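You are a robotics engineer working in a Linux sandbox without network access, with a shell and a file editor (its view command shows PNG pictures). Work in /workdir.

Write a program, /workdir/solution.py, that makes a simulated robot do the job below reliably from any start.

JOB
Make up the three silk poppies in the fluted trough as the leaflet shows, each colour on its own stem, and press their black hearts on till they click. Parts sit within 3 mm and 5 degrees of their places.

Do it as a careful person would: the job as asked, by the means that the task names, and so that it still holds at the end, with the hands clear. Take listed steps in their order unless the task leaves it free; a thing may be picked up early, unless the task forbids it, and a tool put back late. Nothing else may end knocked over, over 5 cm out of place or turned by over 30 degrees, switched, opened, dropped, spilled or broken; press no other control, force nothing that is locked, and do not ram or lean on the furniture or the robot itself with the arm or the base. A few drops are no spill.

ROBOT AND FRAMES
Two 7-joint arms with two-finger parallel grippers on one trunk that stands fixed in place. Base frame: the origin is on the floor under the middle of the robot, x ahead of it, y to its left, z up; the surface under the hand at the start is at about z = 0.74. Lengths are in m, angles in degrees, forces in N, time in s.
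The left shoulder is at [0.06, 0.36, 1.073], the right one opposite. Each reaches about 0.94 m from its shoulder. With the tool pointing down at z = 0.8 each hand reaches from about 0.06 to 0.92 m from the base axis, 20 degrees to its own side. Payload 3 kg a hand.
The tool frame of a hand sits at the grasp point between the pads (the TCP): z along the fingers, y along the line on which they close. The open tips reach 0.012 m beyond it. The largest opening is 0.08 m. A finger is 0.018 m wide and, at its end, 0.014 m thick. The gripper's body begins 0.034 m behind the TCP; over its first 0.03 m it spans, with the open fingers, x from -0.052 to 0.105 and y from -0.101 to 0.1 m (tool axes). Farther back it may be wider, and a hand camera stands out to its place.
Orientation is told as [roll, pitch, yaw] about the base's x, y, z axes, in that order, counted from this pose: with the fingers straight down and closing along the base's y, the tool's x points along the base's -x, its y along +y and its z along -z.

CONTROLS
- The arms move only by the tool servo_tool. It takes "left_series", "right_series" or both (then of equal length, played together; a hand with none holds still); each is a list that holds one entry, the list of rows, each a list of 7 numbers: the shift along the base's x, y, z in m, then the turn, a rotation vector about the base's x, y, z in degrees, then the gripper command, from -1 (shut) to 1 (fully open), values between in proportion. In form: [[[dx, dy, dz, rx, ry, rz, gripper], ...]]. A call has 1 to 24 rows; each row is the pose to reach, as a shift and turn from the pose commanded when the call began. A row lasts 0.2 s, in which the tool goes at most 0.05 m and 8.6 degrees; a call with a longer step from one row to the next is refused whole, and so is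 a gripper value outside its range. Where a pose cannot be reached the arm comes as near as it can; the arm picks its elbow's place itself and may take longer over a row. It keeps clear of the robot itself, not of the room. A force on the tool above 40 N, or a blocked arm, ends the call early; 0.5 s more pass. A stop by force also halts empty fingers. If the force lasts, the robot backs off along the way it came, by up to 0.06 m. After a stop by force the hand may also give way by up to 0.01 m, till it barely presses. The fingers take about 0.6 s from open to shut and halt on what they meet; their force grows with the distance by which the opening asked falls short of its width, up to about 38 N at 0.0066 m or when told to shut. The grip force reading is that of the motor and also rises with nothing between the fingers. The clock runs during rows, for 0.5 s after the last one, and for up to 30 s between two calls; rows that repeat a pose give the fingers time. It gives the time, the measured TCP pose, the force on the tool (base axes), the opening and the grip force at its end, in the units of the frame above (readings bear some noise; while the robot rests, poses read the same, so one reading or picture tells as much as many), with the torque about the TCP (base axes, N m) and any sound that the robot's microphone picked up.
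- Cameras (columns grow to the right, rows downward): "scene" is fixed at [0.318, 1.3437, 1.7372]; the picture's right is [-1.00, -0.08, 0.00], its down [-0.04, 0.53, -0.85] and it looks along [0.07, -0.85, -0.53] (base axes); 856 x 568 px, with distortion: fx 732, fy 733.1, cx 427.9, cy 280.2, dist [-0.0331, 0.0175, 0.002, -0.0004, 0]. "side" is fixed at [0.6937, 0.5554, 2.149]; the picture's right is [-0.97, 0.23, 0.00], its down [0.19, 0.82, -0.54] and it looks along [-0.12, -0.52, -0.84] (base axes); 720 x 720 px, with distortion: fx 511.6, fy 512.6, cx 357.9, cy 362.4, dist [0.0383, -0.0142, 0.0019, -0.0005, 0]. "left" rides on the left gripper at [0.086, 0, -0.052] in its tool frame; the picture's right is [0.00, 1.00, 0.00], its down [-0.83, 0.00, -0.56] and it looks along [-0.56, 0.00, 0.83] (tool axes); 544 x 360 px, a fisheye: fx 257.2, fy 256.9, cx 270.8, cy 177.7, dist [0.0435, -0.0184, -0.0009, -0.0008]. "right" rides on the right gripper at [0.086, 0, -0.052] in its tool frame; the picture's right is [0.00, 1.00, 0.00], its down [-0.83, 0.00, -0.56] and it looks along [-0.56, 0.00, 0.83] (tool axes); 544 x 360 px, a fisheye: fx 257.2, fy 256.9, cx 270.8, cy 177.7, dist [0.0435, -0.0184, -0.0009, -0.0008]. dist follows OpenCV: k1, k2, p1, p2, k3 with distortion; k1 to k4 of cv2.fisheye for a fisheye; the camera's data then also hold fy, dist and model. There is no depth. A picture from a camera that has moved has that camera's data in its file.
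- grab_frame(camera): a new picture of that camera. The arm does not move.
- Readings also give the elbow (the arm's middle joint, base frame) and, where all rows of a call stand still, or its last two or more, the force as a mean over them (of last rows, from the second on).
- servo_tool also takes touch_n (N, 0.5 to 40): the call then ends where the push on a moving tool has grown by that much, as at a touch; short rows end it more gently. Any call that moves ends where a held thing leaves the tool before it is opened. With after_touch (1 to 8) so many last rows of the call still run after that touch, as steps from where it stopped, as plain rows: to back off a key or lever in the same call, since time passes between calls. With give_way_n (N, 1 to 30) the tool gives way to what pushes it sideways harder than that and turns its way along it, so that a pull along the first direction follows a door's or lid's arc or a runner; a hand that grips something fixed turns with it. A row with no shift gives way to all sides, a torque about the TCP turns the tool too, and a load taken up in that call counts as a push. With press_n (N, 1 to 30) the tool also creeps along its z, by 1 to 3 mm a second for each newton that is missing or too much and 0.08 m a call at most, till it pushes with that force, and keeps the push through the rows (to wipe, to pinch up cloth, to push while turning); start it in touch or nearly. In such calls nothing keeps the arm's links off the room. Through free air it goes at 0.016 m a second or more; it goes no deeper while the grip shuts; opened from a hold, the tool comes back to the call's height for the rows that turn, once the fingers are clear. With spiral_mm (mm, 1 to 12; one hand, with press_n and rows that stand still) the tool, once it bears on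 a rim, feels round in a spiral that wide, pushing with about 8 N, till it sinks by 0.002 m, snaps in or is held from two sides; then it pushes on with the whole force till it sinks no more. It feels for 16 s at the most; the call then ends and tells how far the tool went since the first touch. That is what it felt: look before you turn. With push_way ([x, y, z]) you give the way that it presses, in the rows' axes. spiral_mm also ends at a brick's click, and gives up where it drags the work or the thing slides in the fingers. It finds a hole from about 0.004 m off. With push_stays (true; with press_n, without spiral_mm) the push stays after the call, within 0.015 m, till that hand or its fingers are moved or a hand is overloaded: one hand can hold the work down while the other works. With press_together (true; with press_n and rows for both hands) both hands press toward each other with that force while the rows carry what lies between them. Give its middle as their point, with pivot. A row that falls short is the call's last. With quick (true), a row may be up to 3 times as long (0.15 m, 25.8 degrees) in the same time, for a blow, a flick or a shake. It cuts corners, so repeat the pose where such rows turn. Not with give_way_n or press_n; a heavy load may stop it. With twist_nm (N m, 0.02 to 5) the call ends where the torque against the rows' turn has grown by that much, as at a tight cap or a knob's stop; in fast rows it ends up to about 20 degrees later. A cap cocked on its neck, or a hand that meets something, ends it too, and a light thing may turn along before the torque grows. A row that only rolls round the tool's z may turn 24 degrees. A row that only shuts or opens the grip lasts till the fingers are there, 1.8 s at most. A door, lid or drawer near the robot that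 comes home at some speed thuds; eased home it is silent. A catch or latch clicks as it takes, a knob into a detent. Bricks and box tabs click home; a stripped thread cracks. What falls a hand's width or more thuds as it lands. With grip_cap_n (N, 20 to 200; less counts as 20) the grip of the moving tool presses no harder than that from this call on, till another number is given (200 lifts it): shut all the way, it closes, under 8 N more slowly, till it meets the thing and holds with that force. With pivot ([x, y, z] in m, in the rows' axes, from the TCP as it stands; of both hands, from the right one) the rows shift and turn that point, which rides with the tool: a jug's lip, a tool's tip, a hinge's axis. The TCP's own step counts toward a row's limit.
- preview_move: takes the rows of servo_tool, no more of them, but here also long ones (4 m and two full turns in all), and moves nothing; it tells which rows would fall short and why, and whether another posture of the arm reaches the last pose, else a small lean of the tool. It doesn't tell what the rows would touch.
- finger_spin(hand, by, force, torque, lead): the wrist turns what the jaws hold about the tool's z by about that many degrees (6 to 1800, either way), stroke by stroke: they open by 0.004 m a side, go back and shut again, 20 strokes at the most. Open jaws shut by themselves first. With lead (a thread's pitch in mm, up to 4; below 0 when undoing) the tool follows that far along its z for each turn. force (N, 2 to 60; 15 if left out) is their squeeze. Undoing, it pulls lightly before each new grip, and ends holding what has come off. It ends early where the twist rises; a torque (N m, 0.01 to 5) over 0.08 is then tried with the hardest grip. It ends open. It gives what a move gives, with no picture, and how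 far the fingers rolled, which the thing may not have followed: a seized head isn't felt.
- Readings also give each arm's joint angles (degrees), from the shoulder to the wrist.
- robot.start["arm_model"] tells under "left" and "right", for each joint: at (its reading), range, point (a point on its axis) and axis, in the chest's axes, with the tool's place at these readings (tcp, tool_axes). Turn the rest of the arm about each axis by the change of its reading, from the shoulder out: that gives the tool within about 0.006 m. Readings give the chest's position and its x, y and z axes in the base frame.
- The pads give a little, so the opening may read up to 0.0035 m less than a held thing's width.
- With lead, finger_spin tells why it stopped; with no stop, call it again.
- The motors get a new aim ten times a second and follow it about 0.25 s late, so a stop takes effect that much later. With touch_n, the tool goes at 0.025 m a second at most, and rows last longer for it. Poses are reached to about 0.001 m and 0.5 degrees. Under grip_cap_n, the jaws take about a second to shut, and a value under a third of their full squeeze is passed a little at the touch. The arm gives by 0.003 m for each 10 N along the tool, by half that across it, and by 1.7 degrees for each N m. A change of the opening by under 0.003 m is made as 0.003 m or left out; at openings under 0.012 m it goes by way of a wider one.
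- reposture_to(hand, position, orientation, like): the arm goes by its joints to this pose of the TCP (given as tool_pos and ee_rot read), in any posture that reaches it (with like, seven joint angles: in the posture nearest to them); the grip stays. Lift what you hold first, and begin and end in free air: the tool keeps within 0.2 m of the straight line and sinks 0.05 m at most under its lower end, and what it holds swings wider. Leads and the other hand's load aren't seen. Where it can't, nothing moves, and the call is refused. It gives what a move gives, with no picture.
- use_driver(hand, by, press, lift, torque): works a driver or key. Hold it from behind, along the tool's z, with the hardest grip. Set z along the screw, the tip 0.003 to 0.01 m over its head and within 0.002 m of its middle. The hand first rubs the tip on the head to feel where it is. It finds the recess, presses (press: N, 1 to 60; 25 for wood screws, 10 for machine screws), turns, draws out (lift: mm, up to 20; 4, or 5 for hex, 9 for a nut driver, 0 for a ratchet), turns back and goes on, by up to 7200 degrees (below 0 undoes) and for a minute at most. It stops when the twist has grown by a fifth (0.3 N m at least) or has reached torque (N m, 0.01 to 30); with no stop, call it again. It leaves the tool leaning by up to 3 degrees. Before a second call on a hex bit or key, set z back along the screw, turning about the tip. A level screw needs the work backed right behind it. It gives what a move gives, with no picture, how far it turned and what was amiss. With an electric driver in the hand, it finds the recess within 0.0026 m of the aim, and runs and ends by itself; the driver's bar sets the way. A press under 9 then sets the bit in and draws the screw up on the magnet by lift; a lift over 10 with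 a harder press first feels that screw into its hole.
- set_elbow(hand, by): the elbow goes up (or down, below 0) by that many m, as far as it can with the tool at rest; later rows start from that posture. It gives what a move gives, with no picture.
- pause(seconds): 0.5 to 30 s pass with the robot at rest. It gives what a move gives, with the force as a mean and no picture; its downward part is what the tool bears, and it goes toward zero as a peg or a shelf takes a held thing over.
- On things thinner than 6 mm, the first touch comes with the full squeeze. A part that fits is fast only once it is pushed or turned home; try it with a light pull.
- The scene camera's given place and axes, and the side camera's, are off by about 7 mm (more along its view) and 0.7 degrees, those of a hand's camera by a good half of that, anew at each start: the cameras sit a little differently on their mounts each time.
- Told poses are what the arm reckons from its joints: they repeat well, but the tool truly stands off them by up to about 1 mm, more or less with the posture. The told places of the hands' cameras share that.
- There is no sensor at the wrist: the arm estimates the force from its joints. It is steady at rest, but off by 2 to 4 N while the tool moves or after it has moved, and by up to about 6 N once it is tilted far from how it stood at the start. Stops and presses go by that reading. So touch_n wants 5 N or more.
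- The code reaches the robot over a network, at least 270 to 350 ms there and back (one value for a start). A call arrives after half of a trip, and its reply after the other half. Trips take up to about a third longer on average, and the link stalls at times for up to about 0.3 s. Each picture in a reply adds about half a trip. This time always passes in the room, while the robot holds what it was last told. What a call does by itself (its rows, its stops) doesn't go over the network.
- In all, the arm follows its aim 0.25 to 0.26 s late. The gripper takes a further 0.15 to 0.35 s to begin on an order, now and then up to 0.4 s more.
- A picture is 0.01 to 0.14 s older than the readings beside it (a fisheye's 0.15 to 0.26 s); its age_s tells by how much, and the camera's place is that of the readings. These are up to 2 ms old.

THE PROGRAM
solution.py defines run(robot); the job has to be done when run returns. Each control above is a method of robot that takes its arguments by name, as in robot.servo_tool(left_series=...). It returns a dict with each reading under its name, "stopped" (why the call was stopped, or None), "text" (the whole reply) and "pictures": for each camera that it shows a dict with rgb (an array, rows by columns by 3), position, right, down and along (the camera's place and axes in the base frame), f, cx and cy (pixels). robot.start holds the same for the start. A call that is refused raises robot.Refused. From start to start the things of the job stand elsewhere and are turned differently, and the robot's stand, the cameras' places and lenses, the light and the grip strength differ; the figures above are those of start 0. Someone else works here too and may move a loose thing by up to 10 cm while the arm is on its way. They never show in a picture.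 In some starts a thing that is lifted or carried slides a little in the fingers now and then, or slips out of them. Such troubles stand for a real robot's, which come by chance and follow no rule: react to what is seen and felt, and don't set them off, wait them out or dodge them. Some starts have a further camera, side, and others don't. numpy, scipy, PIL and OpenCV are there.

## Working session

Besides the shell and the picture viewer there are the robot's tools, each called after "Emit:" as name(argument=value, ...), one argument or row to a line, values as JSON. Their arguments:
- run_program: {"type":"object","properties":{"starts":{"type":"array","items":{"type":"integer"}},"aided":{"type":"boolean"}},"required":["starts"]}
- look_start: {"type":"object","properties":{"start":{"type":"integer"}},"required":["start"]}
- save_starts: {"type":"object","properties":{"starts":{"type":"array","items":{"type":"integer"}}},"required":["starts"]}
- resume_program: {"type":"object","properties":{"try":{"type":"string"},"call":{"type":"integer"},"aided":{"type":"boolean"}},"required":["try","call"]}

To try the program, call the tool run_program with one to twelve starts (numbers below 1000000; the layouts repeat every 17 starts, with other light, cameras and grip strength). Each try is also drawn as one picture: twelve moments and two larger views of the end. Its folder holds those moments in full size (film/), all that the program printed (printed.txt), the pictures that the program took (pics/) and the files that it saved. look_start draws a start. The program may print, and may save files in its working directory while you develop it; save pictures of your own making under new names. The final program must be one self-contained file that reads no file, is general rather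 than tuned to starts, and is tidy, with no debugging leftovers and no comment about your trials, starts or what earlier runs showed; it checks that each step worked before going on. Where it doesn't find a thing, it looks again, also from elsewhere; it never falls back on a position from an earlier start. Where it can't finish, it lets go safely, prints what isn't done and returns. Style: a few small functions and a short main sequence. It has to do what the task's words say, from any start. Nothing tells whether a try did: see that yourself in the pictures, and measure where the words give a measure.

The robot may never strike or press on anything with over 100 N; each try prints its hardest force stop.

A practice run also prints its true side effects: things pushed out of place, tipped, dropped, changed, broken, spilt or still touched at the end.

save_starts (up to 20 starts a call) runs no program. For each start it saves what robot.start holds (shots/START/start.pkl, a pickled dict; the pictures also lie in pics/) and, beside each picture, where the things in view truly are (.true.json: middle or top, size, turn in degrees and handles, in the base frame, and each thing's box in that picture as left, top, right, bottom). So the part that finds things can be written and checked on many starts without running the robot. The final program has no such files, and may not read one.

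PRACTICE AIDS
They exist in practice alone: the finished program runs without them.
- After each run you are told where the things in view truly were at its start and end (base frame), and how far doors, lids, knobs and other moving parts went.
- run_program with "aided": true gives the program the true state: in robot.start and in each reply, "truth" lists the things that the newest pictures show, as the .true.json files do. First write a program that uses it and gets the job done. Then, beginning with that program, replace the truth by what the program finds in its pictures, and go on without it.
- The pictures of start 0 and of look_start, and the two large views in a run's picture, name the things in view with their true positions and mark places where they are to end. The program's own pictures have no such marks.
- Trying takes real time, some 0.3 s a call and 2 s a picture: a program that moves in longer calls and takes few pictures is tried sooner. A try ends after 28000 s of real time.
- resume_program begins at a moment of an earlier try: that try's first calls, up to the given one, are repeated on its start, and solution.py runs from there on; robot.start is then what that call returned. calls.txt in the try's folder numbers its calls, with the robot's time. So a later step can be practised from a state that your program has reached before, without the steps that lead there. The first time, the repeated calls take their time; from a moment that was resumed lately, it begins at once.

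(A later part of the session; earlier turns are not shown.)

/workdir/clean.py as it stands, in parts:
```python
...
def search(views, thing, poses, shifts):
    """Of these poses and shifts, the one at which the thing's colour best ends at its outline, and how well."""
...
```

```bash
cd /workdir && sed -n 900,1280p clean.py
```

```text
    A lying stem can be gripped some way `along` from its usual place."""

    def __init__(self, bench, thing, pose, hover=None, skip=(), flower=None, along=0):
        self.thing, self.pose, self.flower, self.along = thing, pose, flower, along
        self.point = place(pose, (along, 0, thing.shape.hold))
        self.hover = hover or (0.055 if "stem" in thing.kind else HOVER)
        self.points = bench.points(thing, *skip)
        self.points = self.points[np.linalg.norm(self.points - pose[:3, 3], axis=1) < 0.45]

    def tool(self, heading, tilt):
        """The grip from just above; a part that has fallen is taken with the lowest corner of the fingertips."""
        tool = tool_frame(self.point + UP * ABOVE, heading, tilt)
        corner = place(tool, (0.009 * np.sign(tilt), 0, 0.012))
        if self.thing.shape.turn:
            return shifted(tool, (*self.point[:2], max(TABLE + 0.0003, self.point[2] - 0.008)) - corner)
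        return shifted(tool, UP * max(TABLE + 0.0015 - corner[2], 0))

    def opening(self, tool):
        """How wide the fingers have to be to get round the thing."""
        local = place(np.linalg.inv(tool) @ self.pose, self.thing.shape.sparse)
        return min(2 * np.abs(local[np.abs(local[:, 0]) < 0.014, 1]).max(initial=0) + 0.013, OPEN)

    def lookouts(self, arm, tool):
        over = shifted(tool, UP * self.hover)
        return [arm.within(over @ frame(offset)) for offset in ((-0.045, 0, -0.055), (0, ASIDE, 0), (0, -ASIDE, 0))]

    def room(self, arm, tool):
        """How well the hand can work here like this: about the mm that it has to spare."""
        slack = min(arm.slack(tool), arm.slack(shifted(tool, UP * self.hover)))
        if slack < 0 or (self.flower and tilt_of(tool) < -4):
            return -99
        opening = self.opening(tool)
        clear = arm.clearance(tool, opening, self.points)
        if clear > 0:
            clear = min(clear, *(min(arm.clearance(pose, opening, self.points), arm.slack(pose) + 0.024) for pose in self.lookouts(arm, tool)))
        awkward = abs(tilt_of(tool) - 15) / 8 + abs(arm.twist(tool)) / 50
        return min(1000 * clear, 10 + 600 * slack, 24) / (1 + awkward / 18)

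    def rooms(self, arms):
        """The room for each arm, tilt and grip; a grip is the hand's heading, counted from the thing's."""
        tools = [[self.tool(grip + yaw_of(self.pose), tilt) for grip in HEADINGS] for tilt in TILTS]
        return np.array([[[self.room(arm, tool) for tool in row] for row in tools] for arm in arms])

    def best(self, arms, scores):
        """The arm and the tool's pose with the highest of these scores."""
        arm, tilt, grip = np.unravel_index(scores.argmax(), scores.shape)
        return arms[arm], self.tool(HEADINGS[grip] + yaw_of(self.pose), TILTS[tilt])

    def handiest(self, arms, upright=0, turn=0):
        """The arm and the tool's pose that suit best, also for turning the thing by this angle.
        On a poppy, the arm that last worked there knows best where it is."""
        rooms = self.rooms(arms)
        scores = grippable(self.thing, np.min([by_grip(rooms, angle) for angle in np.linspace(0, turn, 4)], 0))
        scores *= np.reshape([0.5 if self.flower and arm is not self.flower.arm else 1 for arm in arms], (-1, 1, 1))
        return self.best(arms, np.where(scores > ENOUGH, scores - upright * TILTS[:, None], scores - 99))


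def by_grip(rooms, turn):
    """The rooms for each grip, once the thing is turned by this angle."""
    return np.roll(rooms, -int(round(turn / NOTCH)), 2)


def grippable(thing, rooms):
    """The rooms, less for grips in which the pads would turn the thing: leaves are best taken between their blades,
    petals where they are narrowest, and what lies on its side across its axis."""
    if thing.shape.spin == 360:
        return np.where(wrap(HEADINGS, 180) == 0, rooms, -99)
    if thing.shape.spin == 72:
        return rooms * (1 - np.abs(wrap(HEADINGS, 36)) / 50)
    askew = np.abs(wrap(HEADINGS, 180)) * (thing.kind == "leaves")
    return np.where(askew > 60, -99, rooms * np.where(askew > 25, 0.35, 1 - askew / 250))


def goal_site(bench, flower, thing):
    if "stem" in thing.kind:
        return Site(bench, thing, frame(bench.hole(flower.along) - UP * HOLE_DEPTH), flower=flower)
    pose = frame(flower.top() - UP * CARRY[thing.kind], bench.leaflet_yaw(thing))
    return Site(bench, thing, pose, HOVER + CARRY[thing.kind], flower.parts, flower)


def ways_aside(bench, thing, stations=None, onward=24):
    """Ways to leave the thing at these sites, or on the bare table; `onward` is the room, by grip, for the leg after."""
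    found, onward = [], grippable(thing, onward)
    for station in [Site(bench, thing, frame(spot)) for spot in bench.free_spots(thing)] if stations is None else stations:
        rooms = station.rooms(bench.arms)
        found += [(station, yaw, by_grip(rooms, yaw), 0.45 * np.minimum(by_grip(rooms, yaw), onward).max()) for yaw in HEADINGS]
    return found


def ways_across(bench, stem):
    """Ways to lay a fallen stem across the trough, with its top standing out to the front where it can be gripped as usual."""
    found = []
    for along, yaw in itertools.product(np.linspace(-0.1, 0.1, 9), range(-120, -59, 15)):
        site = Site(bench, stem, bench.trough.pose @ frame((along, 0, 0.054), yaw) @ frame((0.05, 0, 0)))
        onward = max(site.room(arm, site.tool(yaw_of(site.pose), LAID_LOW + 5)) for arm in bench.arms)
        ends = place(site.pose, stem.shape.sparse)
        clear = cdist(ends, site.points[site.points[:, 2] > ends[:, 2].min() + 0.001]).min(initial=1)
        found.append((site, yaw_of(site.pose), None, min(onward, 1000 * clear - 10) * (1 - abs(along) * abs(yaw + 90) / 5 - 2 * abs(along))))
    return found


def ways(bench, flower, thing):
    """Each place and turn at which the thing may be let go, as (site, yaw, rooms by grip, how good the way on is).
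    To be gripped anew, a stem can be left in an empty hole, and any other part on the table.
    A part that is still tipped over is left so that the hand can lean far over its top."""
    if thing.is_stem(lying=True):
        return None, ways_across(bench, thing)
    if thing.shape.fall > 20:
        return None, ways_aside(bench, thing, onward=6 + 18 * LEANING)
    goal, spin = goal_site(bench, flower, thing), thing.shape.spin or NOTCH
    rooms, holes = goal.rooms(bench.arms), None
    found = [(goal, yaw_of(goal.pose) + turn, by_grip(rooms, turn), 99) for turn in range(0, 360, spin)]
    if "stem" in thing.kind:
        holes = [goal_site(bench, other, thing) for other in bench.flowers if other is not flower and not other.parts]
    return goal, found + ways_aside(bench, thing, holes, np.max([way[2] for way in found], 0))


def both(first, second):
    """The lesser of two rooms, and a little more where the other one is ample."""
    return np.minimum(first, second) * (1 + np.clip(first, 0, 24) / 200) * (1 + np.clip(second, 0, 24) / 200)


def choose_grip(bench, things, found):
    """Of these things, the one that is best taken, as (score, site, arm, tool)."""
    onward = np.max([both(rooms, worth) for _, _, rooms, worth in found], 0)
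    choices = []
    for thing in things:
        site = Site(bench, thing, thing.pose)
        scores = both(grippable(thing, site.rooms(bench.arms)), onward)
        choices.append((scores.max(), site, *site.best(bench.arms, scores)))
    return best_of(choices)


def choose_fetch(bench, stem):
    """The best grip anywhere along a lying stem but its collar, as (score, site, arm, tool), to lay it across the trough."""
    length, grips = SHAPES[stem.kind].height, []
    for up in np.arange(0.01, length - 0.03, 0.008):
        site = Site(bench, stem, stem.pose, along=up + stem.shape.points[:, 0].min())
        for arm, side, tilt in itertools.product(bench.arms, (0, 180), (-30, -10, 10, 30) if abs(up - COLLAR[stem.kind] + 0.004) > 0.019 else ()):
            tool = site.tool(yaw_of(stem.pose) + side, tilt)
            grips.append((site.room(arm, tool) * (1 - 4 * abs(up - length / 2)), site, arm, tool))
    grips = sorted(grips, key=lambda grip: -grip[0])[:40]
    found = [way for way in ways_across(bench, stem) if way[3] > ENOUGH] if grips[0][0] > ENOUGH else []

    def onward(arm, tool):
        return max((both(way[0].room(arm, way[0].pose @ np.linalg.inv(stem.pose) @ tool), way[3]) for way in found), default=0)
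    return best_of((both(room, onward(arm, tool)), site, arm, tool) for room, site, arm, tool in grips)


def choose_view(bench, thing):
    """The best way to look at a thing from close by, as (score, site, arm, tool); after a look in vain, from another side."""
    middle, doubts, choices = place(thing.pose, thing.shape.middle), bench.doubts(thing), []
    site = Site(bench, Thing("ring", "red"), frame(middle), hover=0.025, skip=[thing])
    tree, backs = cKDTree(site.points), (0.02, 0.06, 0.11, 0.17)["stem" in thing.kind:]
    for arm, heading, tilt, back in itertools.product(bench.arms, HEADINGS[::5], (-40, -15, 10, 30), backs):
        tool = site.tool(heading, tilt) @ frame((0, 0, -back))
        sight = tree.query(np.linspace(middle, place(tool, CAMERA_AT) + UP * site.hover, 10)[2:])[0].min()
        liking = (1 - 3 * back) * (0.01 + min(sight, 0.03)) * (2 + bool(doubts) * np.cos(np.radians(heading - 120 * doubts)))
        choices.append((liking * min(site.room(arm, tool) - TIGHT, 10), site, arm, tool))
    return best_of(choices)


def righted_grip(thing, tool):
    """How a fallen part will sit in this tool, counted in the frame that it has once it is turned up."""
    lying = frame(place(thing.pose, UP * thing.shape.hold), heading_of(tool) + 180 * (tilt_of(tool) > 0),
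                  thing.shape.turn - np.degrees(thing.pose[2, 0]))
    return np.linalg.inv(tool) @ lying @ frame(-UP * thing.shape.righted.hold)


def choose_righting(bench, thing):
    """The best grip on a fallen part, as (score, site, arm, tool): the hand leans one way to take it, and the other way
    to put it down. A stem goes from the trough's top straight to its hole; the others are first stood on the table."""
    site, righted, choices = Site(bench, thing, thing.pose), Thing(thing.kind, thing.colour, shape=thing.shape.righted), []
    if "stem" in thing.kind:
        holes = [bench.hole(other.along) - UP * HOLE_DEPTH for other in bench.flowers if not other.parts]
        stations = [Site(bench, righted, frame(hole), skip=[thing]) for hole in holes]
    else:
        stations = [Site(bench, righted, frame(spot), skip=[thing]) for spot in bench.free_spots(thing)]
    sides = range(0, 360, {360: 360, 72: 36, 0: 12}[thing.shape.spin])
    tilts = range(LAID_LOW, -64, 5) if "stem" in thing.kind else [*range(-58, -8, 3), *range(10, 38, 3)]
    for arm, tilt in itertools.product(bench.arms, tilts):
        tools = [site.tool(yaw_of(thing.pose) + side + 180 * (tilt > 0), tilt) for side in sides]
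        here, tool = best_of((site.room(arm, tool), tool) for tool in tools)
        upright = np.linalg.inv(righted_grip(thing, tool))
        onward = max(station.room(arm, frame(station.pose[:3, 3], yaw) @ upright) for station in stations for yaw in HEADINGS[::2])
        choices.append((both(here, onward), site, arm, tool))
    return best_of(choices)


def choose_drop(arm, found):
    """The best place for what the arm holds, and the thing's pose there."""
    def score(way):
        return both(way[0].room(arm, frame(way[0].pose[:3, 3], way[1]) @ np.linalg.inv(arm.grip)), way[3])
    site, yaw, _, _ = best = max(found, key=score)
    if score(best) < ENOUGH:
        raise Trouble(f"there is no room to put the {arm.held} anywhere")
    return site, frame(site.pose[:3, 3], yaw)


def choose_trough_grip(bench, shift):
    """The best grip for sliding the trough by this much, as (room, arm, tool): across its middle, or across an end."""
    trough, others = bench.trough, bench.points(bench.trough, *bench.mounted)
    passing = np.concatenate([others - share * shift for share in np.linspace(0.1, 1, 10)])
    if trough.covers(passing, 0.004) or (trough.points() + shift)[:, 0].min() < 0.575:
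        return -99, None, None
    points, choices = np.concatenate([bench.points(), passing]), []
    for arm, along, side, tilt in itertools.product(bench.arms, (0, -0.116, 0.116), (0, 180), (10, 30, 44, 48)):
        tool = tool_frame(place(trough.pose, (along, 0, 0.051)), yaw_of(trough.pose) + side, tilt)
        room = min(arm.clearance(tool, OPEN, points), arm.slack(tool), arm.slack(shifted(tool, shift)))
        choices.append((min(1000 * room, 5) - abs(arm.twist(tool)) / 500 - tilt / 200, arm, tool))
    return best_of(choices)


# ---------------------------------------------------------------- taking and placing

PECKS = sorted(((1.2 * ahead + 0.6 * (across % 2), 1.04 * across) for ahead in range(-4, 5) for across in range(-2, 3)),
               key=lambda offset: np.hypot(offset[0], 1.8 * offset[1]))  # ahead and across, in mm
SLIDES = sorted((np.array([x, y, 0]) / 100 for x in range(-12, 5, 2) for y in range(-14, 15, 2) if x or y), key=np.linalg.norm)


def look_at(bench, arm, site, tool):
    """Three views of a site: from high above, and from either side of the way down to it."""
    views = []
    for lookout in site.lookouts(arm, tool):
        travel(bench, arm, lookout, None if arm.held else site.opening(tool))
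        views.append(arm.look())
    return views


def best_fit(views, thing, pose, spread):
    """Petals are nearly alike, so each of the five is tried in front."""
    turns = spins(pose, 360, 72) if thing.shape.spin == 72 else [pose]
    return max((fit(views, thing, turn, spread) for turn in turns), key=lambda result: result[1])


def locate(views, thing, height=3, least=0.4):
    """Finds a thing again near where it was, in close views, to a fraction of a mm."""
    lean = 2 if "stem" in thing.kind else 0
    yaws = range(-10, 11, 1 if thing.kind == "foam" else 10) if thing.shape.spin else [0]
    turns = [thing.pose @ frame(yaw=yaw) for yaw in yaws]
    pose, _ = search(views, thing, turns, grid(13, 1.3))
    pose, _ = search(views, thing, [pose], grid(4, 1, height))
    pose, share = best_fit(views, thing, pose, (3, 3, height, lean, lean, 6 * bool(thing.shape.spin)))
    if share < least:
        raise Trouble(f"the {thing} is not where it was")
    return pose


def best_turn(views, thing, pose, shifts):
    """The pads may turn a thing all the way to its nearest firm grip."""
    yaws = np.arange(-70, 71, 5) if thing.kind == "leaves" else np.arange(-18, 19, 2)
    return search(views, thing, [pose @ frame(yaw=yaw) for yaw in yaws], shifts)[0]


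def after_slide(views, thing, pose, swing):
    """The best fit if the thing has slid down or turned between the pads, and swung by up to this angle."""
    is_stem, spin, middle = "stem" in thing.kind, bool(thing.shape.spin), place(pose, UP * thing.shape.hold)
    spread = (0.3, 0.3, 2, 1, 0.3 + swing, 0) if is_stem else (0.6, 0.3, 3, 0.5, 1.5 + swing / 12, 4 * spin)
    drops = np.outer(np.arange(-0.036 if is_stem else -0.016, 0.0021, 0.001), UP)
    pose, _ = search(views, thing, [turned(pose, (0, angle, 0), middle) for angle in set(np.linspace(-swing, swing, 21))], drops)
    pose = best_turn(views, thing, pose, drops / 5) if spin else pose
    return fit(views, thing, fit(views, thing, pose, spread)[0], spread)


def feel_grip(arm, views, just_gripped=False):
    """Measures how the held thing sits in the fingers; a bolder guess has to fit clearly better.
    Spreads count from the hand: ahead, across and up."""
    thing, level = arm.held, tool_frame((0, 0, 0), 0, tilt_of(views[-1].tool))
    views = [view.seen_from(view.tool @ np.linalg.inv(level)) for view in views if abs(view.gap - views[-1].gap) < 0.0004]
    before, is_stem, spin = level @ arm.grip, "stem" in thing.kind, bool(thing.shape.spin)
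    if just_gripped:
        spread = (0.3, 1, 0.3, 2, 1, 0) if is_stem else (0.15, 1, 0.7, 0.3, 0.3, 8 * spin)
        pose, share = fit(views, thing, before, spread)
        guesses = [fit(views, thing, best_turn(views, thing, before, grid(0, 1)), spread)] if spin else []
    else:
        pose, share = fit(views, thing, before, (0.3, 0.3, 0.3, 1, 3, 0) if is_stem else (0.03, 0.3, 0.7, 0.3, 0.2, 2 * spin))
        guesses = [after_slide(views, thing, before, swing) for swing in (0, 7 if is_stem else 30)]
    for other, better in guesses:
        if 1 - better < 0.77 * (1 - share):
            pose, share = other, better
    if is_stem and not just_gripped:
        foot = Thing("foot", "green")
        pose, _ = search(views[:1], foot, [pose], np.outer(np.arange(-0.012, 0.012, 0.0005), (1, 0, 0)))
        pose, _ = fit(views[:1], foot, pose, (2, 0.3, 0, 0, 0, 0), (3, 2, 1.5))
    arm.grip = np.linalg.inv(level) @ pose
    return share


def close_on(arm, site, tool, force):
    """Goes down to a thing from over it and grips it."""
    arm.arrive(shifted(tool, UP * site.hover), gap=site.opening(tool))
    arm.arrive(shifted(tool, UP * 0.006), tool, step=0.012)
    arm.squeeze(site.thing, force)


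def open_and_rise(arm, rise, by=0.014):
    arm.go(gap=arm.read("finger_gap") + by)
    arm.arrive(shifted(arm.pose, UP * rise), step=0.015)


def slide(bench, shift):
    """Slides the trough over the table. It drags behind and turns a little, so it is looked at before and after."""
    def look_over(tool):
        travel(bench, arm, shifted(tool @ back, UP * 0.07), OPEN)
        return locate([arm.look()], Thing("foam", "green", bench.trough.pose), 0.3, 0.25)

    room, arm, tool = choose_trough_grip(bench, shift)
    if room < ENOUGH:
        raise Trouble("there is no room to slide the trough")
    back, start = frame((0, 0, -0.06)), bench.trough.pose
    before = look_over(tool)
    tool = before @ np.linalg.inv(start) @ tool
    arm.arrive(tool @ back, tool, step=0.012)
    arm.squeeze(bench.trough, 200)
    arm.go(shifted(tool, shift + 0.005 * unit(shift)), shifted(tool, shift), step=0.005)
    bench.move_trough(shifted(start, shift))
    arm.go(gap=OPEN)
    arm.go(arm.pose @ back, step=0.012)
    bench.move_trough(look_over(shifted(tool, shift)) @ np.linalg.inv(before) @ start)


def make_room(bench, choose, score):
    """Where there is little room, slides the trough aside if that makes for more, and no farther than it takes."""
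    here, best = bench.trough.pose, (max(score + 2, ENOUGH), None)
    for shift in SLIDES if score < TIGHT else []:
        if best[0] < 10 and choose_trough_grip(bench, shift)[0] > ENOUGH:
            bench.move_trough(shifted(here, shift))
            best = best_of([best, (choose()[0], shift)])
            bench.move_trough(here)
    if best[1] is not None:
        bench.home = here if bench.home is None else bench.home
        slide(bench, best[1])
        raise Trouble("the trough was in the way and has been slid aside")


def grasp(bench, choose):
    """Looks closely at the thing that `choose` picks out and grips it; returns the arm, the site and the pose seen."""
    for _ in range(3):
        score, site, arm, tool = choose()
        make_room(bench, choose, score)
        thing = site.thing
        if score < ENOUGH:
            raise Trouble(f"there is no room to take the {thing} to its place")
        views = [view.without(*bench.masks(thing)) if thing.upset else view for view in look_at(bench, arm, site, tool)]
        with bench.seeking(thing):
            seen = locate(views, thing, least=0.25 if thing.upset else 0.4)
        floors = STEM_FLOORS if thing.is_stem(lying=False) else [seen[2, 3] if "stem" in thing.kind else TABLE]
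        thing.pose = shifted(seen, UP * min(np.subtract(floors, seen[2, 3]), key=abs))
        heading = heading_of(tool) + wrap(yaw_of(seen) - yaw_of(site.pose), 36) * (thing.shape.spin == 360)
        site = Site(bench, thing, thing.pose, along=site.along)
        tool = site.tool(heading, tilt_of(tool))
        if site.room(arm, tool) > 1:
            close_on(arm, site, tool, 20 if SHAPES[thing.kind].spin else 200)
            arm.held, arm.doubt = thing, False
            return arm, site, seen
    raise Trouble(f"the {thing} lies closer to something than it seemed")


def pick(bench, things, found):
    """Takes up the handiest of these things."""
    lying = things[0].is_stem(lying=True)
    arm, site, seen = grasp(bench, lambda: choose_fetch(bench, things[0]) if lying else choose_grip(bench, things, found))
    view = arm.look()
    arm.grip = np.linalg.inv(view.tool) @ seen
    arm.grip[1, 3] -= place(arm.grip, (site.along, 0, arm.held.shape.hold))[1]
    if not lying:
        feel_grip(arm, [view], just_gripped=True)
    arm.sag = (view.tool @ arm.grip - site.pose)[2, 3]
    arm.arrive(shifted(arm.pose, UP * site.hover), step=0.015)


def examine(bench, thing):
    """Looks from close by how a part lies that may have fallen over; after a look in vain, less fussily."""
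    _, site, arm, tool = choose_view(bench, thing)
    seed, least = np.append(site.pose[:2, 3], thing.pose[2, 3]), max(0.8 - 0.15 * bench.doubts(thing), 0.45)
    with bench.seeking(thing):
        views = [view.without(*bench.masks(thing)) for view in look_at(bench, arm, site, tool)]
        score, pose, shape = best_of((score + share, pose, model.shape) for model in attitudes(thing)
                                     for score, share, pose in [lay_over(views, model, seed)])
        if score < least:
            raise Trouble(f"the {thing} is not where it seemed to be")
```

```bash
cd /workdir && sed -n 1280,1640p clean.py; ls runs/052_start403
```

```text
            raise Trouble(f"the {thing} is not where it seemed to be")
    thing.pose, thing.shape, thing.upset = pose, shape, bool(shape.fall)


def pick_fallen(bench, thing):
    """Takes up a part that has fallen over, so that it can be put down more upright."""
    arm, site, _ = grasp(bench, lambda: choose_righting(bench, thing))
    arm.grip, arm.sag, arm.doubt = righted_grip(thing, arm.pose), 0, "stem" not in thing.kind
    thing.shape = thing.shape.righted
    arm.arrive(shifted(arm.pose, UP * site.hover), step=0.01)


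def mouth(bench, site, views):
    """The point at which the held thing's foot has to enter: a hole's middle, or the top of a stem."""
    kind, flower = site.thing.kind, site.flower
    if "stem" in kind:
        target = Thing("eyelet", "white", frame(bench.hole(flower.along)))
    else:
        in_red = flower.colour == "red" and kind in ("cup", "heart")
        target = Thing(f"tip for {kind}", "not red" if in_red else "deep green", frame(flower.top()))
    return np.append(locate(views, target, 0.3 if "stem" in kind else 3, 0.18)[:2, 3], target.pose[2, 3])


def aim(bench, arm, site, pose, depth):
    """Brings the held thing just over its place; returns the tool's pose at which it is about to enter."""
    tool, foot_views = pose @ np.linalg.inv(arm.grip), []
    if "stem" in arm.held.kind:  # its foot shows only against the table, not against the foam
        travel(bench, arm, arm.within(shifted(tool, bench.trough.pose[:3, :3] @ (0, -0.085, site.hover))))
        foot_views.append(arm.look())
        feel_grip(arm, foot_views)
        tool = pose @ np.linalg.inv(arm.grip)
    views = look_at(bench, arm, site, tool)
    for closer in (True, False):
        share = feel_grip(arm, foot_views + views)
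        entry = mouth(bench, site, [without_held(view, arm) for view in views]) + UP * arm.sag
        tool = frame(entry, yaw_of(pose)) @ np.linalg.inv(arm.grip)
        if share < 0.2 or arm.clearance(shifted(tool, -UP * depth), site.opening(tool), site.points) < 0.001:
            arm.doubt = True
            raise Trouble(f"the {arm.held} sits too badly in the fingers")
        if closer:
            arm.arrive(shifted(tool, UP * (site.hover - depth)), shifted(tool, UP * 0.008), step=0.02)
            views.append(arm.look())
    return tool


def peck(arm, tool, depth, offsets):
    """Dips the held thing into its place, trying round about where it meets a rim; tells whether it went in.
    Leaves also have to get past the shoulder under the stem's tip."""
    enough = depth - 0.0025 if arm.held.kind == "leaves" else depth / 2
    for ahead, across in offsets:
        start = shifted(tool, frame(yaw=heading_of(tool))[:3, :3] @ (ahead, across, 0) / 1000)
        arm.arrive(shifted(start, UP * 0.004))
        arm.go(shifted(start, -UP * 0.0045), step=0.004)
        lag = arm.lag()
        if lag < 0.0022 and depth > 0.005:
            arm.go(shifted(start, -UP * depth), step=0.005, touch_n=9)
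        if lag < 0.0022 and start[2, 3] - arm.read("tool_pos")[2] > enough:
            return True
        arm.go(shifted(start, UP * (0.004 if lag < 0.007 else 0.016)))
        if lag > 0.007:
            break
    return False


def thread(bench, arm, site, pose):
    """Puts the held part on its stem, or the held stem in its hole. A stem swings in the fingers when it meets
    a rim, so it is measured anew after each dip; leaves have the least play, so their dips lie closer together."""
    is_stem = "stem" in arm.held.kind
    depth = HOLE_DEPTH - 0.001 if is_stem else CARRY[arm.held.kind]
    rounds = [0.62 * np.array(PECKS[:count]) for count in (9, 25)] if arm.held.kind == "leaves" else [PECKS[:3], PECKS[:9], PECKS[:19]]
    for offsets in [[offset] for offset in PECKS[:9]] if is_stem else rounds:
        if peck(arm, aim(bench, arm, site, pose, depth), depth, offsets):
            return
    arm.doubt = True
    raise Trouble(f"the {arm.held} does not go in")


def set_down(bench, arm, site, pose):
    """Stands the held part on the table."""
    travel(bench, arm, shifted(pose @ np.linalg.inv(arm.grip), UP * site.hover))
    if not arm.held.upset:
        feel_grip(arm, [arm.look()])
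    tool = shifted(pose @ np.linalg.inv(arm.grip), UP * (arm.sag + 0.0005))
    arm.go(shifted(tool, UP * 0.015), tool, step=0.005, touch_n=9)


def put(bench, arm, found):
    """Leaves what the arm holds at the best of these places; returns that site.
    A part that slips out right over its place may well have landed there."""
    thing, (site, pose) = arm.held, choose_drop(arm, found)
    try:
        (thread if site.flower else set_down)(bench, arm, site, pose)
    except Trouble:
        if arm.grips(thing) or np.linalg.norm((arm.pose @ arm.grip - pose)[:2, 3]) > 0.01:
            raise
        thing.upset = True
    thing.pose, arm.held = shifted(arm.pose @ arm.grip, -UP * arm.sag), None
    open_and_rise(arm, site.hover, 0.007 if thing.kind == "heart" else 0.014)
    return site


# ---------------------------------------------------------------- checking and finishing

LEAN, ASKEW = 0.0025, {"leaves": 2, "ring": 3, "cup": 3.5}  # what is let pass


def look_from_front(bench, point, rise=0.1):
    """Two views of a point of a poppy, steep enough to show it against the table rather than the leaflet."""
    arm = min(bench.arms, key=lambda arm: np.linalg.norm(arm.pose[:3, 3] - point) + (arm.sign * point[1] < -0.1))
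    heading, views = yaw_of(bench.trough.pose) + 90, []
    for aside in (0.055 * arm.sign, -0.055 * arm.sign):
        travel(bench, arm, arm.within(tool_frame(place(frame(point, heading), (-0.09, aside, rise)), heading, 15)), OPEN)
        views.append(arm.look())
    return views


def seat_views(bench, flower, part):
    """Looks from one height after another whether the part sits where it belongs; if so, yields how it is turned."""
    seat = frame((*part.pose[:2, 3], flower.seat(part.kind)), yaw_of(part.pose))
    model, proud = (Thing("crown", "yellow"), 0.003) if part.kind == "heart" else (part, 0)
    for rise in (0.055, 0.03, 0.1) if part.kind == "cup" else (0.1, 0.06, 0.14):
        views = look_from_front(bench, place(seat, UP * part.shape.hold), rise)
        pose, _ = search(views, model, spins(shifted(seat, UP * proud), model.shape.spin, 6), grid(4, 1.3, 8 if proud else 4))
        pose, share = best_fit(views, model, pose, (2, 2, 3, 1, 1, 5 * bool(model.shape.spin)))
        if share > 0.35 and abs(pose[2, 3] - seat[2, 3] - proud) < 0.005 + proud:
            part.pose = frame(seat[:3, 3], yaw_of(pose))
            yield yaw_of(pose)


def find_turn(bench, flower, part):
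    """By how much a part has to be turned to stand as the leaflet shows. A cup hardly shows against its ring,
    so one that seems askew is looked at again."""
    turns = []
    for yaw in seat_views(bench, flower, part):
        turns.append(wrap(bench.leaflet_yaw(part) - yaw, part.shape.spin))
        if part.kind != "cup" or abs(np.median(turns)) <= ASKEW["cup"]:
            break
    if not turns:
        raise Trouble(f"the {part} is not to be seen in its place")
    return np.median(turns)


def site_on(bench, flower, part):
    """A part of a poppy is gripped a little higher than on the table, to keep the fingertips off the one below."""
    return Site(bench, part, shifted(part.pose, UP * 0.003), skip=flower.parts, flower=flower)


def turn_part(bench, site, angle):
    """Grips a part of a poppy and turns it a little."""
    arm, tool = site.handiest(bench.arms, upright=0.2, turn=angle)
    end = turned(tool, UP * angle, site.pose[:3, 3])
    if min(site.room(arm, tool), site.room(arm, end)) < 1:
        raise Trouble(f"there is no room to turn the {site.thing}")
    travel(bench, arm, shifted(tool, UP * site.hover), site.opening(tool))
    close_on(arm, site, tool, 20)
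    arm.go(end)
    open_and_rise(arm, site.hover)


def press_heart(bench, flower, lean):
    """Bears on the heart with the edge of the shut fingertips, draws the poppy back by its lean, and presses on,
    a few newtons at a time, till the heart clicks."""
    heart = flower.parts[-1]
    site = site_on(bench, flower, heart)
    arm, tool = site.handiest(bench.arms)
    heart.pose[:2, 3] = locate(look_at(bench, arm, site, tool), Thing("crown", "yellow", heart.pose), least=0.25)[:2, 3]
    _, tool = site.handiest([arm], upright=0.5)
    tool[:3, 3] = place(heart.pose, UP * heart.shape.height) - tool[:3, :3] @ (np.interp(tilt_of(tool), (0, 10), (0, 0.007)), 0, 0.012)
    travel(bench, arm, shifted(tool, UP * 0.04))
    arm.arrive(shifted(tool, UP * 0.035), gap=0, grip_cap_n=200)
    arm.arrive(shifted(tool, UP * 0.012), step=0.01)
    rest, snaps = arm.read("ft_force")[2], arm.snaps
    for depth in np.arange(-0.003, 0.025, 0.002):
        arm.go(shifted(tool, -UP * depth), step=0.004)
        bears = arm.lag() > 0.0015
        if bears and lean.any():
            tool, lean = shifted(tool, -lean), 0 * lean
            arm.go(shifted(tool, -UP * depth), step=0.002)
        flower.clicked |= arm.snaps > snaps
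        if (flower.clicked and not lean.any()) or arm.read("ft_force")[2] - rest > 30:
            break
    arm.go(shifted(tool, UP * 0.006), step=0.003)
    arm.go(shifted(tool, UP * 0.04), step=0.01)
    flower.clicked |= arm.snaps > snaps


def find_lean(bench, flower):
    """How far the poppy's heart stands from over its hole. Both are looked at alike, so the camera's errors cancel."""
    heart, hole = flower.parts[-1], bench.hole(flower.along)
    foot = locate(look_from_front(bench, hole), Thing("eyelet", "white", frame(hole)), least=0.25)[:3, 3]
    crown = Thing("crown", "yellow", heart.pose)
    lean = (locate(look_from_front(bench, place(heart.pose, UP * 0.021)), crown, least=0.25)[:3, 3] - foot) * [1, 1, 0]
    for part in flower.parts:
        part.pose[:2, 3] = (foot + lean * (part.pose[2, 3] - foot[2]) / (heart.pose[2, 3] - foot[2]))[:2]
    return lean


def blade_sweep(leaves, turn, farther, ahead):
    """The poses in which a corner of the shut fingertips, pointing `ahead`, pushes a blade round by this angle."""
    last, way, poses = ahead + wrap(yaw_of(leaves.pose) + turn + 90 - ahead, 180), np.sign(turn), []
    for push in last + way * np.linspace(-abs(turn) - 18, farther, 3 + int(abs(turn)) // 10):
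        tool = tool_frame(place(frame(leaves.pose[:3, 3], push), (-0.0064, -0.019 * way, 0.012)), ahead + 180, LAID_LOW)
        poses.append(tool @ frame((0, 0.014 * np.clip((push - ahead) / 5, -1, 1), -0.012)))
    back = frame(yaw=ahead)[:3, :3] @ (-0.05, 0, 0)
    return [shifted(poses[0], back), *poses, shifted(poses[-1], back)]


def push_leaves(bench, flower, turn, farther):
    """Under the petals there is no room to grip the leaves, so they are turned from the front, with the hand laid low."""
    leaves, ahead = flower.parts[1], yaw_of(bench.trough.pose) + 90
    points = bench.points(leaves)

    def room(arm, heading):
        sweep = blade_sweep(leaves, turn, farther, heading)
        return min(min(arm.clearance(pose, 0, points), arm.slack(pose) / 2, arm.outward(pose) / 35) for pose in sweep)

    arm, heading = max(itertools.product(bench.arms, ahead + np.arange(-30, 31, 5)), key=lambda choice: room(*choice))
    if room(arm, heading) < 0.001:
        raise Trouble("there is no room to turn the leaves")
    sweep = blade_sweep(leaves, turn, farther, heading)
    front = tool_frame(place(frame(leaves.pose[:3, 3], heading), (-0.15, 0, 0.08)), heading + 180, -20)
    travel(bench, arm, front, 0)
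    arm.arrive(sweep[0], sweep[1], step=0.012)
    arm.arrive(*sweep[2:-1], step=0.002)
    arm.arrive(sweep[-1], front, step=0.012)


# ---------------------------------------------------------------- the job

def lift_clear(bench):
    """Frees the hands after a mishap and lifts them a little."""
    for arm in bench.arms:
        if arm.held and not arm.grips(arm.held):
            arm.held.upset, arm.held = True, None
        if not arm.held and arm.gap == 0:
            arm.go(gap=arm.read("finger_gap") + 0.014)
        if arm.pose[2, 3] < 1:
            away = UP if abs(tilt_of(arm.pose)) < 42 or arm.held else -arm.pose[:3, 2]
            arm.go(arm.within(shifted(arm.pose, away * 0.05)), step=0.015)


def persist(bench, name, action, *arguments, attempts=12):
    """Tries an action till it works, looking the bench over again after each mishap; tells whether it did."""
    for attempt in range(attempts):
        try:
            if bench.mishap:
                lift_clear(bench)
                survey(bench, (0.04, 0, -0.04)[attempt % 3])
            bench.mishap = False
            action(bench, *arguments)
            return True
        except (Trouble, bench.robot.Refused) as trouble:
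            bench.mishap = True
            print(f"{name}: {trouble}")
    print(f"Not done: {name}.")
    return False


def next_parts(bench, flower, step):
    """The things from which the flower's next part is to be taken: those that stand, or else one that may have fallen over.
    If there is room to right that one, it is taken up at once."""
    things = bench.in_sight(*flower.needs(step))
    if not all(thing.upset for thing in things):
        return [thing for thing in things if not thing.upset]
    thing = min(things, key=lambda thing: (bench.doubts(thing), thing.shape.fall))
    examine(bench, thing)
    if thing.upset and choose_righting(bench, thing)[0] > TIGHT:
        pick_fallen(bench, thing)
    return [thing]


def carry(bench, flower, step):
    """Takes the flower's next part one leg of its way: to its place, or to where it can be gripped better."""
    things = [bench.holder().held] if bench.holder() else next_parts(bench, flower, step)
    goal, found = ways(bench, flower, things[0])
    if not bench.holder():
        if goal:
            make_room(bench, lambda: [goal_site(bench, flower, things[0]).rooms(bench.arms).max()], found[0][2].max())
        pick(bench, things, found)
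    arm = bench.holder()
    part = arm.held
    if put(bench, arm, [way for way in found if not (arm.doubt and way[0] is goal)] or found) is goal:
        flower.arm, part.shape, part.upset = arm, SHAPES[part.kind], False
        flower.parts.append(part)


def mount(bench, flower, step):
    """Brings a part to its place, and looks whether it has stayed there."""
    for _ in range(7):
        if not flower.has(step):
            carry(bench, flower, step)
    if not flower.has(step):
        raise Trouble("no grip will do")
    if next(seat_views(bench, flower, flower.parts[-1]), None) is None:
        flower.parts.pop().upset = True
        raise Trouble("it has not stayed in its place")


def align(bench, flower):
    """Turns the part that went on last the way that the leaflet shows. Leaves lie too low for the hand, but turn with the stem."""
    part = flower.parts[-1]
    for _ in range(6):
        turn = find_turn(bench, flower, part)
        if abs(turn) <= ASKEW[part.kind]:
            return
        turn_part(bench, site_on(bench, flower, flower.parts[0] if part.kind == "leaves" else part), np.clip(turn, -30, 30))
    raise Trouble(f"the {part} will not stay turned")


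def assemble(bench):
    """Follows the leaflet's steps. A part can still creep round on its stem, so it is turned just before the next goes on."""
    for step, flower in itertools.product(STEPS, bench.flowers):
        if flower.parts and flower.parts[-1].kind in ASKEW:
            persist(bench, f"turning the {flower.parts[-1].kind} of the {flower}", align, flower, attempts=2)
        if not persist(bench, f"the {step} of the {flower}", mount, flower, step):
            print("Not done: the parts that come after it.")
            return


def finish(bench, flower):
    """Presses the heart on. The stem has play in its hole and the leaves on the stem, so after that the poppy may have
    to be drawn upright, and its leaves pushed back round; where a push falls short, the next goes farther."""
    turn, farther = 0, 0
    for _ in range(12):
        lean = find_lean(bench, flower)
        upright = np.linalg.norm(lean) < LEAN
        if not (flower.clicked and upright):
            press_heart(bench, flower, lean * (not upright))
        elif abs(wanted := find_turn(bench, flower, flower.parts[1])) > ASKEW["leaves"] + 1:
            turn, farther = wanted, farther + 0.7 * np.clip(wanted * np.sign(turn), -9, 9)
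            push_leaves(bench, flower, turn, np.clip(farther, -12, 15))
        else:
            return
    raise Trouble("it is not quite straight" if flower.clicked else "its heart has not clicked")


def slide_home(bench):
    """Slides the trough back to where it stood."""
    for _ in range(4):
        if bench.home is not None and np.linalg.norm(shift := (bench.home - bench.trough.pose)[:3, 3]) > 0.012:
            slide(bench, shift)


def withdraw(bench):
    """Leaves nothing in the hands and takes them clear."""
    lift_clear(bench)
    if arm := bench.holder():
        put(bench, arm, ways_aside(bench, arm.held))
    for arm in bench.arms:
        travel(bench, arm, rest_pose(arm))


def run(robot):
    bench = Bench(robot)
    if persist(bench, "looking over the bench", survey):
        assemble(bench)
        persist(bench, "sliding the trough back", slide_home, attempts=3)
        for flower in 2 * [flower for flower in bench.flowers if flower.has("heart")]:
            persist(bench, f"finishing the {flower}", finish, flower, attempts=3)
    persist(bench, "taking the hands clear", withdraw)
calls.txt
film
film.png
fits.pkl
log.txt
pics
printed.txt
solution.py
truth.pkl
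```

View /workdir/runs/052_start403/film.png

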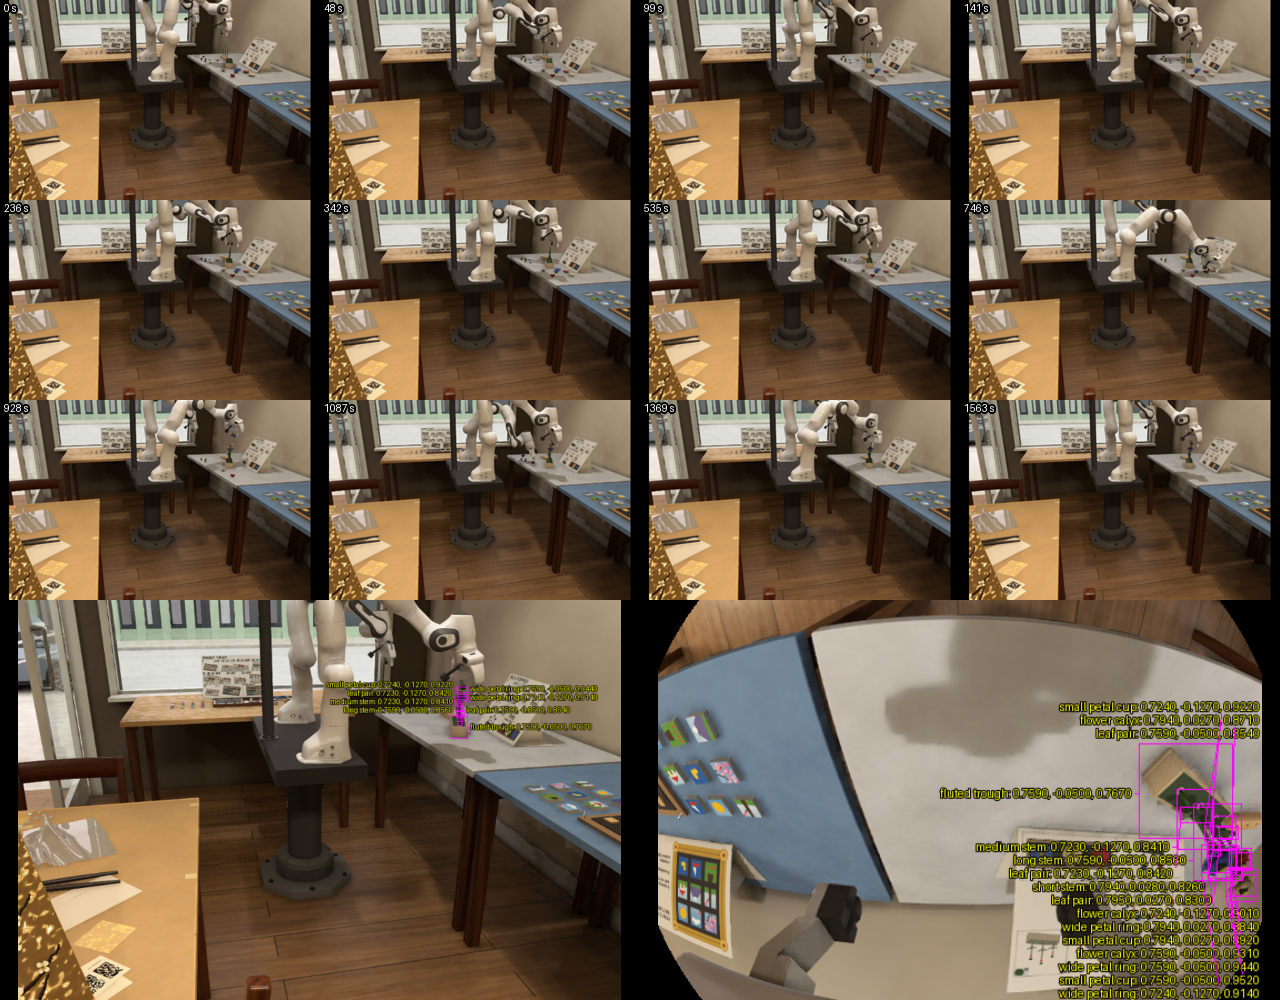

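```bash
cd /workdir && python3 -m pyflakes clean.py 2>&1 | head; awk '{ if (length($0) > 130) c++ } END { print c }' clean.py; awk '{ if (length($0) > 140) print NR": "length($0) }' clean.py; cat dev.py; ls runs/052_start403/film
```

```text
python3.13: No module named pyflakes
18
934: 143
997: 141
1038: 146


# ======== DEV TAIL (not in the final file)
import pickle, time, traceback, builtins
_LOG = open('log.txt', 'w'); _FITS = []; _TRUTH = {}; _STATES = {}; _S = dict(call=0, robot=None, t=0, pecks=[], bench=None)
def log(*a):
    _LOG.write('[%d %.0fs] ' % (_S['call'], _S['t']) + ' '.join(str(x) for x in a) + '\n'); _LOG.flush()
def print(*a):
    log('PRINT', *a); builtins.print('[%d]' % _S['call'], *[str(x)[:150] for x in a])
def _r(x, k=1): return np.round(np.asarray(x, float), k).tolist()
def _p(pose): return '%s y%.1f l%.1f' % (_r(pose[:3, 3] * 1000), yaw_of(pose), np.degrees(np.arccos(np.clip(pose[2, 2], -1, 1))))
class _Robot:
    def __init__(s, r): s.r = r; s.start = r.start; s.Refused = r.Refused
    def __getattr__(s, name):
        def f(**k):
            if time.time() - _S['t0'] > 3900: raise RuntimeError('dev watchdog')
            _S['call'] += 1; rep = getattr(s.r, name)(**k); _S['t'] = rep.get('time', _S['t'])
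            for p in rep.get('pictures', {}).values(): p['call'] = _S['call']
            if name == 'grab_frame' and rep.get('truth'): _TRUTH[_S['call']] = rep['truth']
            heard = [l for l in rep['text'].split('\n') if 'heard' in l]
            if rep.get('stopped') or heard: log('   !', rep.get('stopped'), heard, rep.get('left_ft_force'), rep.get('right_ft_force'))
            if name == 'set_elbow': log('   elbow', k['hand'])
            return rep
        return f
_fit = fit
def _att(t):
    al = [SHAPES[t.kind], *FALLEN.get(t.kind, []), *(f.righted for f in FALLEN.get(t.kind, []))]
    return al.index(t.shape)
def fit(views, thing, pose, spread, *a):
    out, share = _fit(views, thing, pose, spread, *a)
    caller = traceback.extract_stack(limit=5); names = [c.name for c in caller]
    if 'sightings' not in names:
        vs = []
        for v in views:
            d = {k: x for k, x in v.__dict__.items() if k not in ('rgb', 'tints', 'clear', 'picture')}
            d['picture'] = {k: x for k, x in v.picture.items() if k != 'rgb'}; d['clear'] = cv2.imencode('.png', v.clear)[1]; vs.append(d)
        _FITS.append(dict(call=_S['call'], who=[n for n in names[:-1] if n[0] != '<' and n != 'best_fit'][-1], views=vs, kind=thing.kind, att=_att(thing), colour=thing.colour, pose=pose, spread=spread, out=out, share=share, args=a))
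    return out, share
def _wrap(name, before=None, after=None):
    f = globals()[name]
    def g(*a, **k):
        st = before(*a, **k) if before else None
        out = f(*a, **k)
        if after: after(st, out, *a, **k)
        return out
    g.__name__ = name; globals()[name] = g
def _hands(b): return ' '.join('%s h%.0f t%.0f' % (a.side, heading_of(a.pose), tilt_of(a.pose)) for a in b.arms if a.pose[0, 3] > 0.6)
def _lev(arm): return tool_frame((0, 0, 0), 0, tilt_of(arm.pose)) @ arm.grip
def _lp(P): return '%s rot%s' % (_r(P[:3, 3] * 1000), _r(Rotation.from_matrix(P[:3, :3]).as_euler('zyx', degrees=True)[::-1]))
def _state(b):
    th = lambda t: (t.kind, t.colour, None if t.pose is None else t.pose.copy(), _att(t), t.upset)
    return dict(large=[th(t) for t in (b.trough, b.rack, b.leaflet)], loose=[th(t) for t in b.loose], flowers=[[th(t) for t in f.parts] for f in b.flowers],
                mirages=list(b.mirages), chest=_r(b.robot.start['chest position'], 4), arms=[(a.mount, a.white, a.held and b.loose.index(a.held)) for a in b.arms])
_wrap('survey', lambda b, *a: _STATES.update({_S['call']: _state(b)}), lambda st, out, b, *a: log('SURVEY trough', _p(b.trough.pose), '|', '; '.join('%s %s' % (t, None if t.pose is None else _p(t.pose) + (' A%d' % _att(t) if t.upset else '')) for t in b.loose)))
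_wrap('locate', lambda v, t, *a, **k: t.pose.copy(), lambda st, out, v, t, *a, **k: log('  locate', t, len(v), _p(out), 'd', _r((out - st)[:3, 3] * 1000), 'share %.2f' % max(f['share'] for f in _FITS[-5:] if f['kind'] == t.kind and f['call'] == _S['call'])))
_wrap('feel_grip', lambda arm, *a, **k: _lev(arm), lambda st, out, arm, v, *a, **k: log('  grip', arm.held, len(v), _lp(_lev(arm)), 'd', _r((_lev(arm) - st)[:3, 3] * 1000), 'share %.2f gap %.1f sag %.1f' % (out or 0, 1000 * arm.read('finger_gap'), 1000 * arm.sag)))
def _ch(name):
    def after(st, out, *a):
        if 'make_room' not in [c.name for c in traceback.extract_stack(limit=6)]:
            log(name, out[1].thing, out[2].side, _p(out[1].pose), 'h%.0f t%.0f room %.0f score %.1f' % (heading_of(out[3]), tilt_of(out[3]), out[1].room(out[2], out[3]), out[0]))
    return after
_wrap('choose_grip', None, _ch('PICK')); _wrap('choose_righting', None, _ch('RIGHT')); _wrap('choose_fetch', None, _ch('FETCH')); _wrap('choose_view', None, _ch('VIEW'))
_wrap('examine', None, lambda st, out, b, t: (log(' EXAMINE', t, _p(t.pose), [x.shape for x in attitudes(t)].index(t.shape)), _S['pecks'].append('E%d' % [x.shape for x in attitudes(t)].index(t.shape))))
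_wrap('slide', lambda b, sh: (log('SLIDE', _r(1000 * sh), (lambda r, a, t: (r, a and a.side, a and (heading_of(t), tilt_of(t))))(*choose_trough_grip(b, sh))), _S['pecks'].append('SLIDE')), None)
_wrap('choose_drop', None, lambda st, out, arm, *a: log(' DROP', _p(out[1]), 'h%.0f t%.0f room %.0f' % (heading_of(T := out[1] @ np.linalg.inv(arm.grip)), tilt_of(T), out[0].room(arm, T))))
def _pk(st, out, arm, tool, *a):
    n = _S.pop('lags', 0); d = tuple(_r(a[1][n - 1])) if out else None
    log('  PECK', arm.held, d); _S['pecks'].append(arm.held.kind[:2] + ('' if d == (0, 0) else 'X' if d is None else '(%g,%g)' % d))
_wrap('peck', lambda *a: _S.pop('lags', 0), _pk)
_lag = Arm.lag
def _l(s): x = _lag(s); _S['lags'] = _S.get('lags', 0) + 1; log('   lag %.1f F' % (x * 1000), s.read('ft_force').tolist()); return x
Arm.lag = _l
_sv = seat_views
def seat_views(b, f, part):
    log('  SEAT?', part)
    for yaw in _sv(b, f, part):
        log('  SEAT', part, 'dz %.1f' % (1000 * (_FITS[-1]['out'][2, 3] - f.seat(part.kind))), 'share %.2f' % max(x['share'] for x in _FITS[-5:] if x['call'] == _S['call']), 'yaw err %.1f' % wrap(yaw - b.leaflet_yaw(part), part.shape.spin or 1))
        yield yaw
_wrap('turn_part', None, lambda st, out, b, site, angle: (log('  TWIST', site.thing, _r(angle), _hands(b)), _S['pecks'].append('T%d' % angle)))
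_wrap('press_heart', None, lambda st, out, b, f, lean: (log('  PRESS', f.clicked, _r(1000 * lean), _hands(b)), _S['pecks'].append('CLICK' if f.clicked else 'NOCLICK')))
_wrap('find_lean', None, lambda st, out, b, f: (log('  LEAN', f, d := _r(1000 * out[:2])), _S['pecks'].append('L%.0f' % np.hypot(*d))))
_wrap('push_leaves', None, lambda st, out, b, f, turn, more: (log('  PUSH', f, _r(turn), _r(more)), _S['pecks'].append('P%d' % turn)))
_wrap('set_down', None, lambda st, out, *a: _S['pecks'].append('_'))
def _judge(r):
    r.grab_frame(camera='scene'); last = _TRUTH[max(_TRUTH)]; last = last['things'] if isinstance(last, dict) else last
    tr = [t for t in last if 'trough' in t['name']][0]; out = []
    for stem, colour, along in FLOWERS:
        hole = place(frame(tr['centre'], tr['yaw']), (along, 0, 0)); s = colour[0] + ':'
        for name, turn, spin in (('leaf', 25, 180), ('ring', 0, 72), ('cup', 36, 72)):
            on = [t for t in last if name in t['name'] and t['centre'][2] > 0.8 and np.hypot(*(t['centre'] - hole)[:2]) < 0.012]
            s += '%+d' % wrap(on[0]['yaw'] - tr['yaw'] - turn, spin) if on else '?'
        out.append(s + (' d%.0f' % (1000 * np.hypot(*(on[0]['centre'] - hole)[:2])) if on else ''))
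    builtins.print('JUDGE', *out)
_run = run
def run(robot):
    t0 = _S['t0'] = time.time()
    try:
        _run(r := _Robot(robot))
        if _TRUTH: _judge(r)
    except Exception: builtins.print(traceback.format_exc()[-1500:]); log(traceback.format_exc())
    finally:
        pickle.dump(_FITS, open('fits.pkl', 'wb')); pickle.dump((_TRUTH, _STATES), open('truth.pkl', 'wb')); builtins.print('calls', _S['call'], 'sim', _S['t'], 'real %.0f' % (time.time() - t0), ' '.join(_S['pecks']))
00_0s.png
01_48s.png
02_99s.png
03_141s.png
04_236s.png
05_342s.png
06_535s.png
07_746s.png
08_928s.png
09_1087s.png
10_1369s.png
11_1563s.png
```

```bash
cd /workdir && ls runs/052_start403/pics | tail -12; ls runs/052_start403/pics | wc -l; cat runs/052_start403/printed.txt; du -sh runs; df -h . | tail -1; tail -30 runs/052_start403/calls.txt | cut -c1-160
```

```text
893_right.json
893_right.png
895_right.json
895_right.png
897_right.json
897_right.png
899_right.json
899_right.png
901_right.json
901_right.png
903_right.json
903_right.png
578
calls 846 sim 1562.9 real 2156 me lo sh le(0.4,0.6) le(-0.7,0) _ le(-0.7,0) ca T-2 ca ca ri ri _ ri cu cu _ cu he heX he he L2 CLICK L0 L0 CLICK L1 L1 CLICK L0 L1 L1 L1
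9.8G	runs
/dev/vda        252G   12G   70G  15% /
817 1522.6 s servo_tool
818 1523.0 s grab_frame
819 1524.7 s servo_tool
820 1525.2 s grab_frame
821 1527.6 s servo_tool
822 1528.0 s grab_frame
823 1530.3 s servo_tool
824 1530.7 s grab_frame
825 1532.6 s servo_tool
826 1533.0 s grab_frame
827 1535.3 s servo_tool
828 1535.7 s grab_frame
829 1537.5 s servo_tool
830 1537.9 s grab_frame
831 1539.9 s servo_tool
832 1540.2 s grab_frame
833 1542.1 s servo_tool
834 1542.5 s grab_frame
835 1544.8 s servo_tool
836 1545.2 s grab_frame
837 1546.8 s servo_tool
838 1547.3 s grab_frame
839 1549.2 s servo_tool
840 1549.5 s grab_frame
841 1552.3 s servo_tool
842 1552.6 s grab_frame
843 1554.6 s servo_tool
844 1559.9 s servo_tool
845 1561.0 s servo_tool
846 1562.9 s servo_tool
```

```bash
cd /workdir && cat > endpics.py <<'EOF'
import sys, glob, re, cv2, numpy as np
tiles=[]
for d in sorted(glob.glob('runs/%s_start*' % sys.argv[1])):
    ps=sorted([p for p in glob.glob(d+'/pics/*.png') if re.search('left|right',p)], key=lambda p:int(p.split('/')[-1].split('_')[0]))
    im=cv2.imread(ps[int(sys.argv[2]) if len(sys.argv)>2 else -10])[20:330,70:480].copy()
    cv2.putText(im,d.split('start')[1],(5,25),0,0.8,(0,255,255),2); tiles.append(im)
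while len(tiles)%4: tiles.append(0*tiles[0])
cv2.imwrite('v/end.png',np.vstack([np.hstack(tiles[i:i+4]) for i in range(0,len(tiles),4)]))
EOF
python3 endpics.py 052
```

```text
(no output)
```

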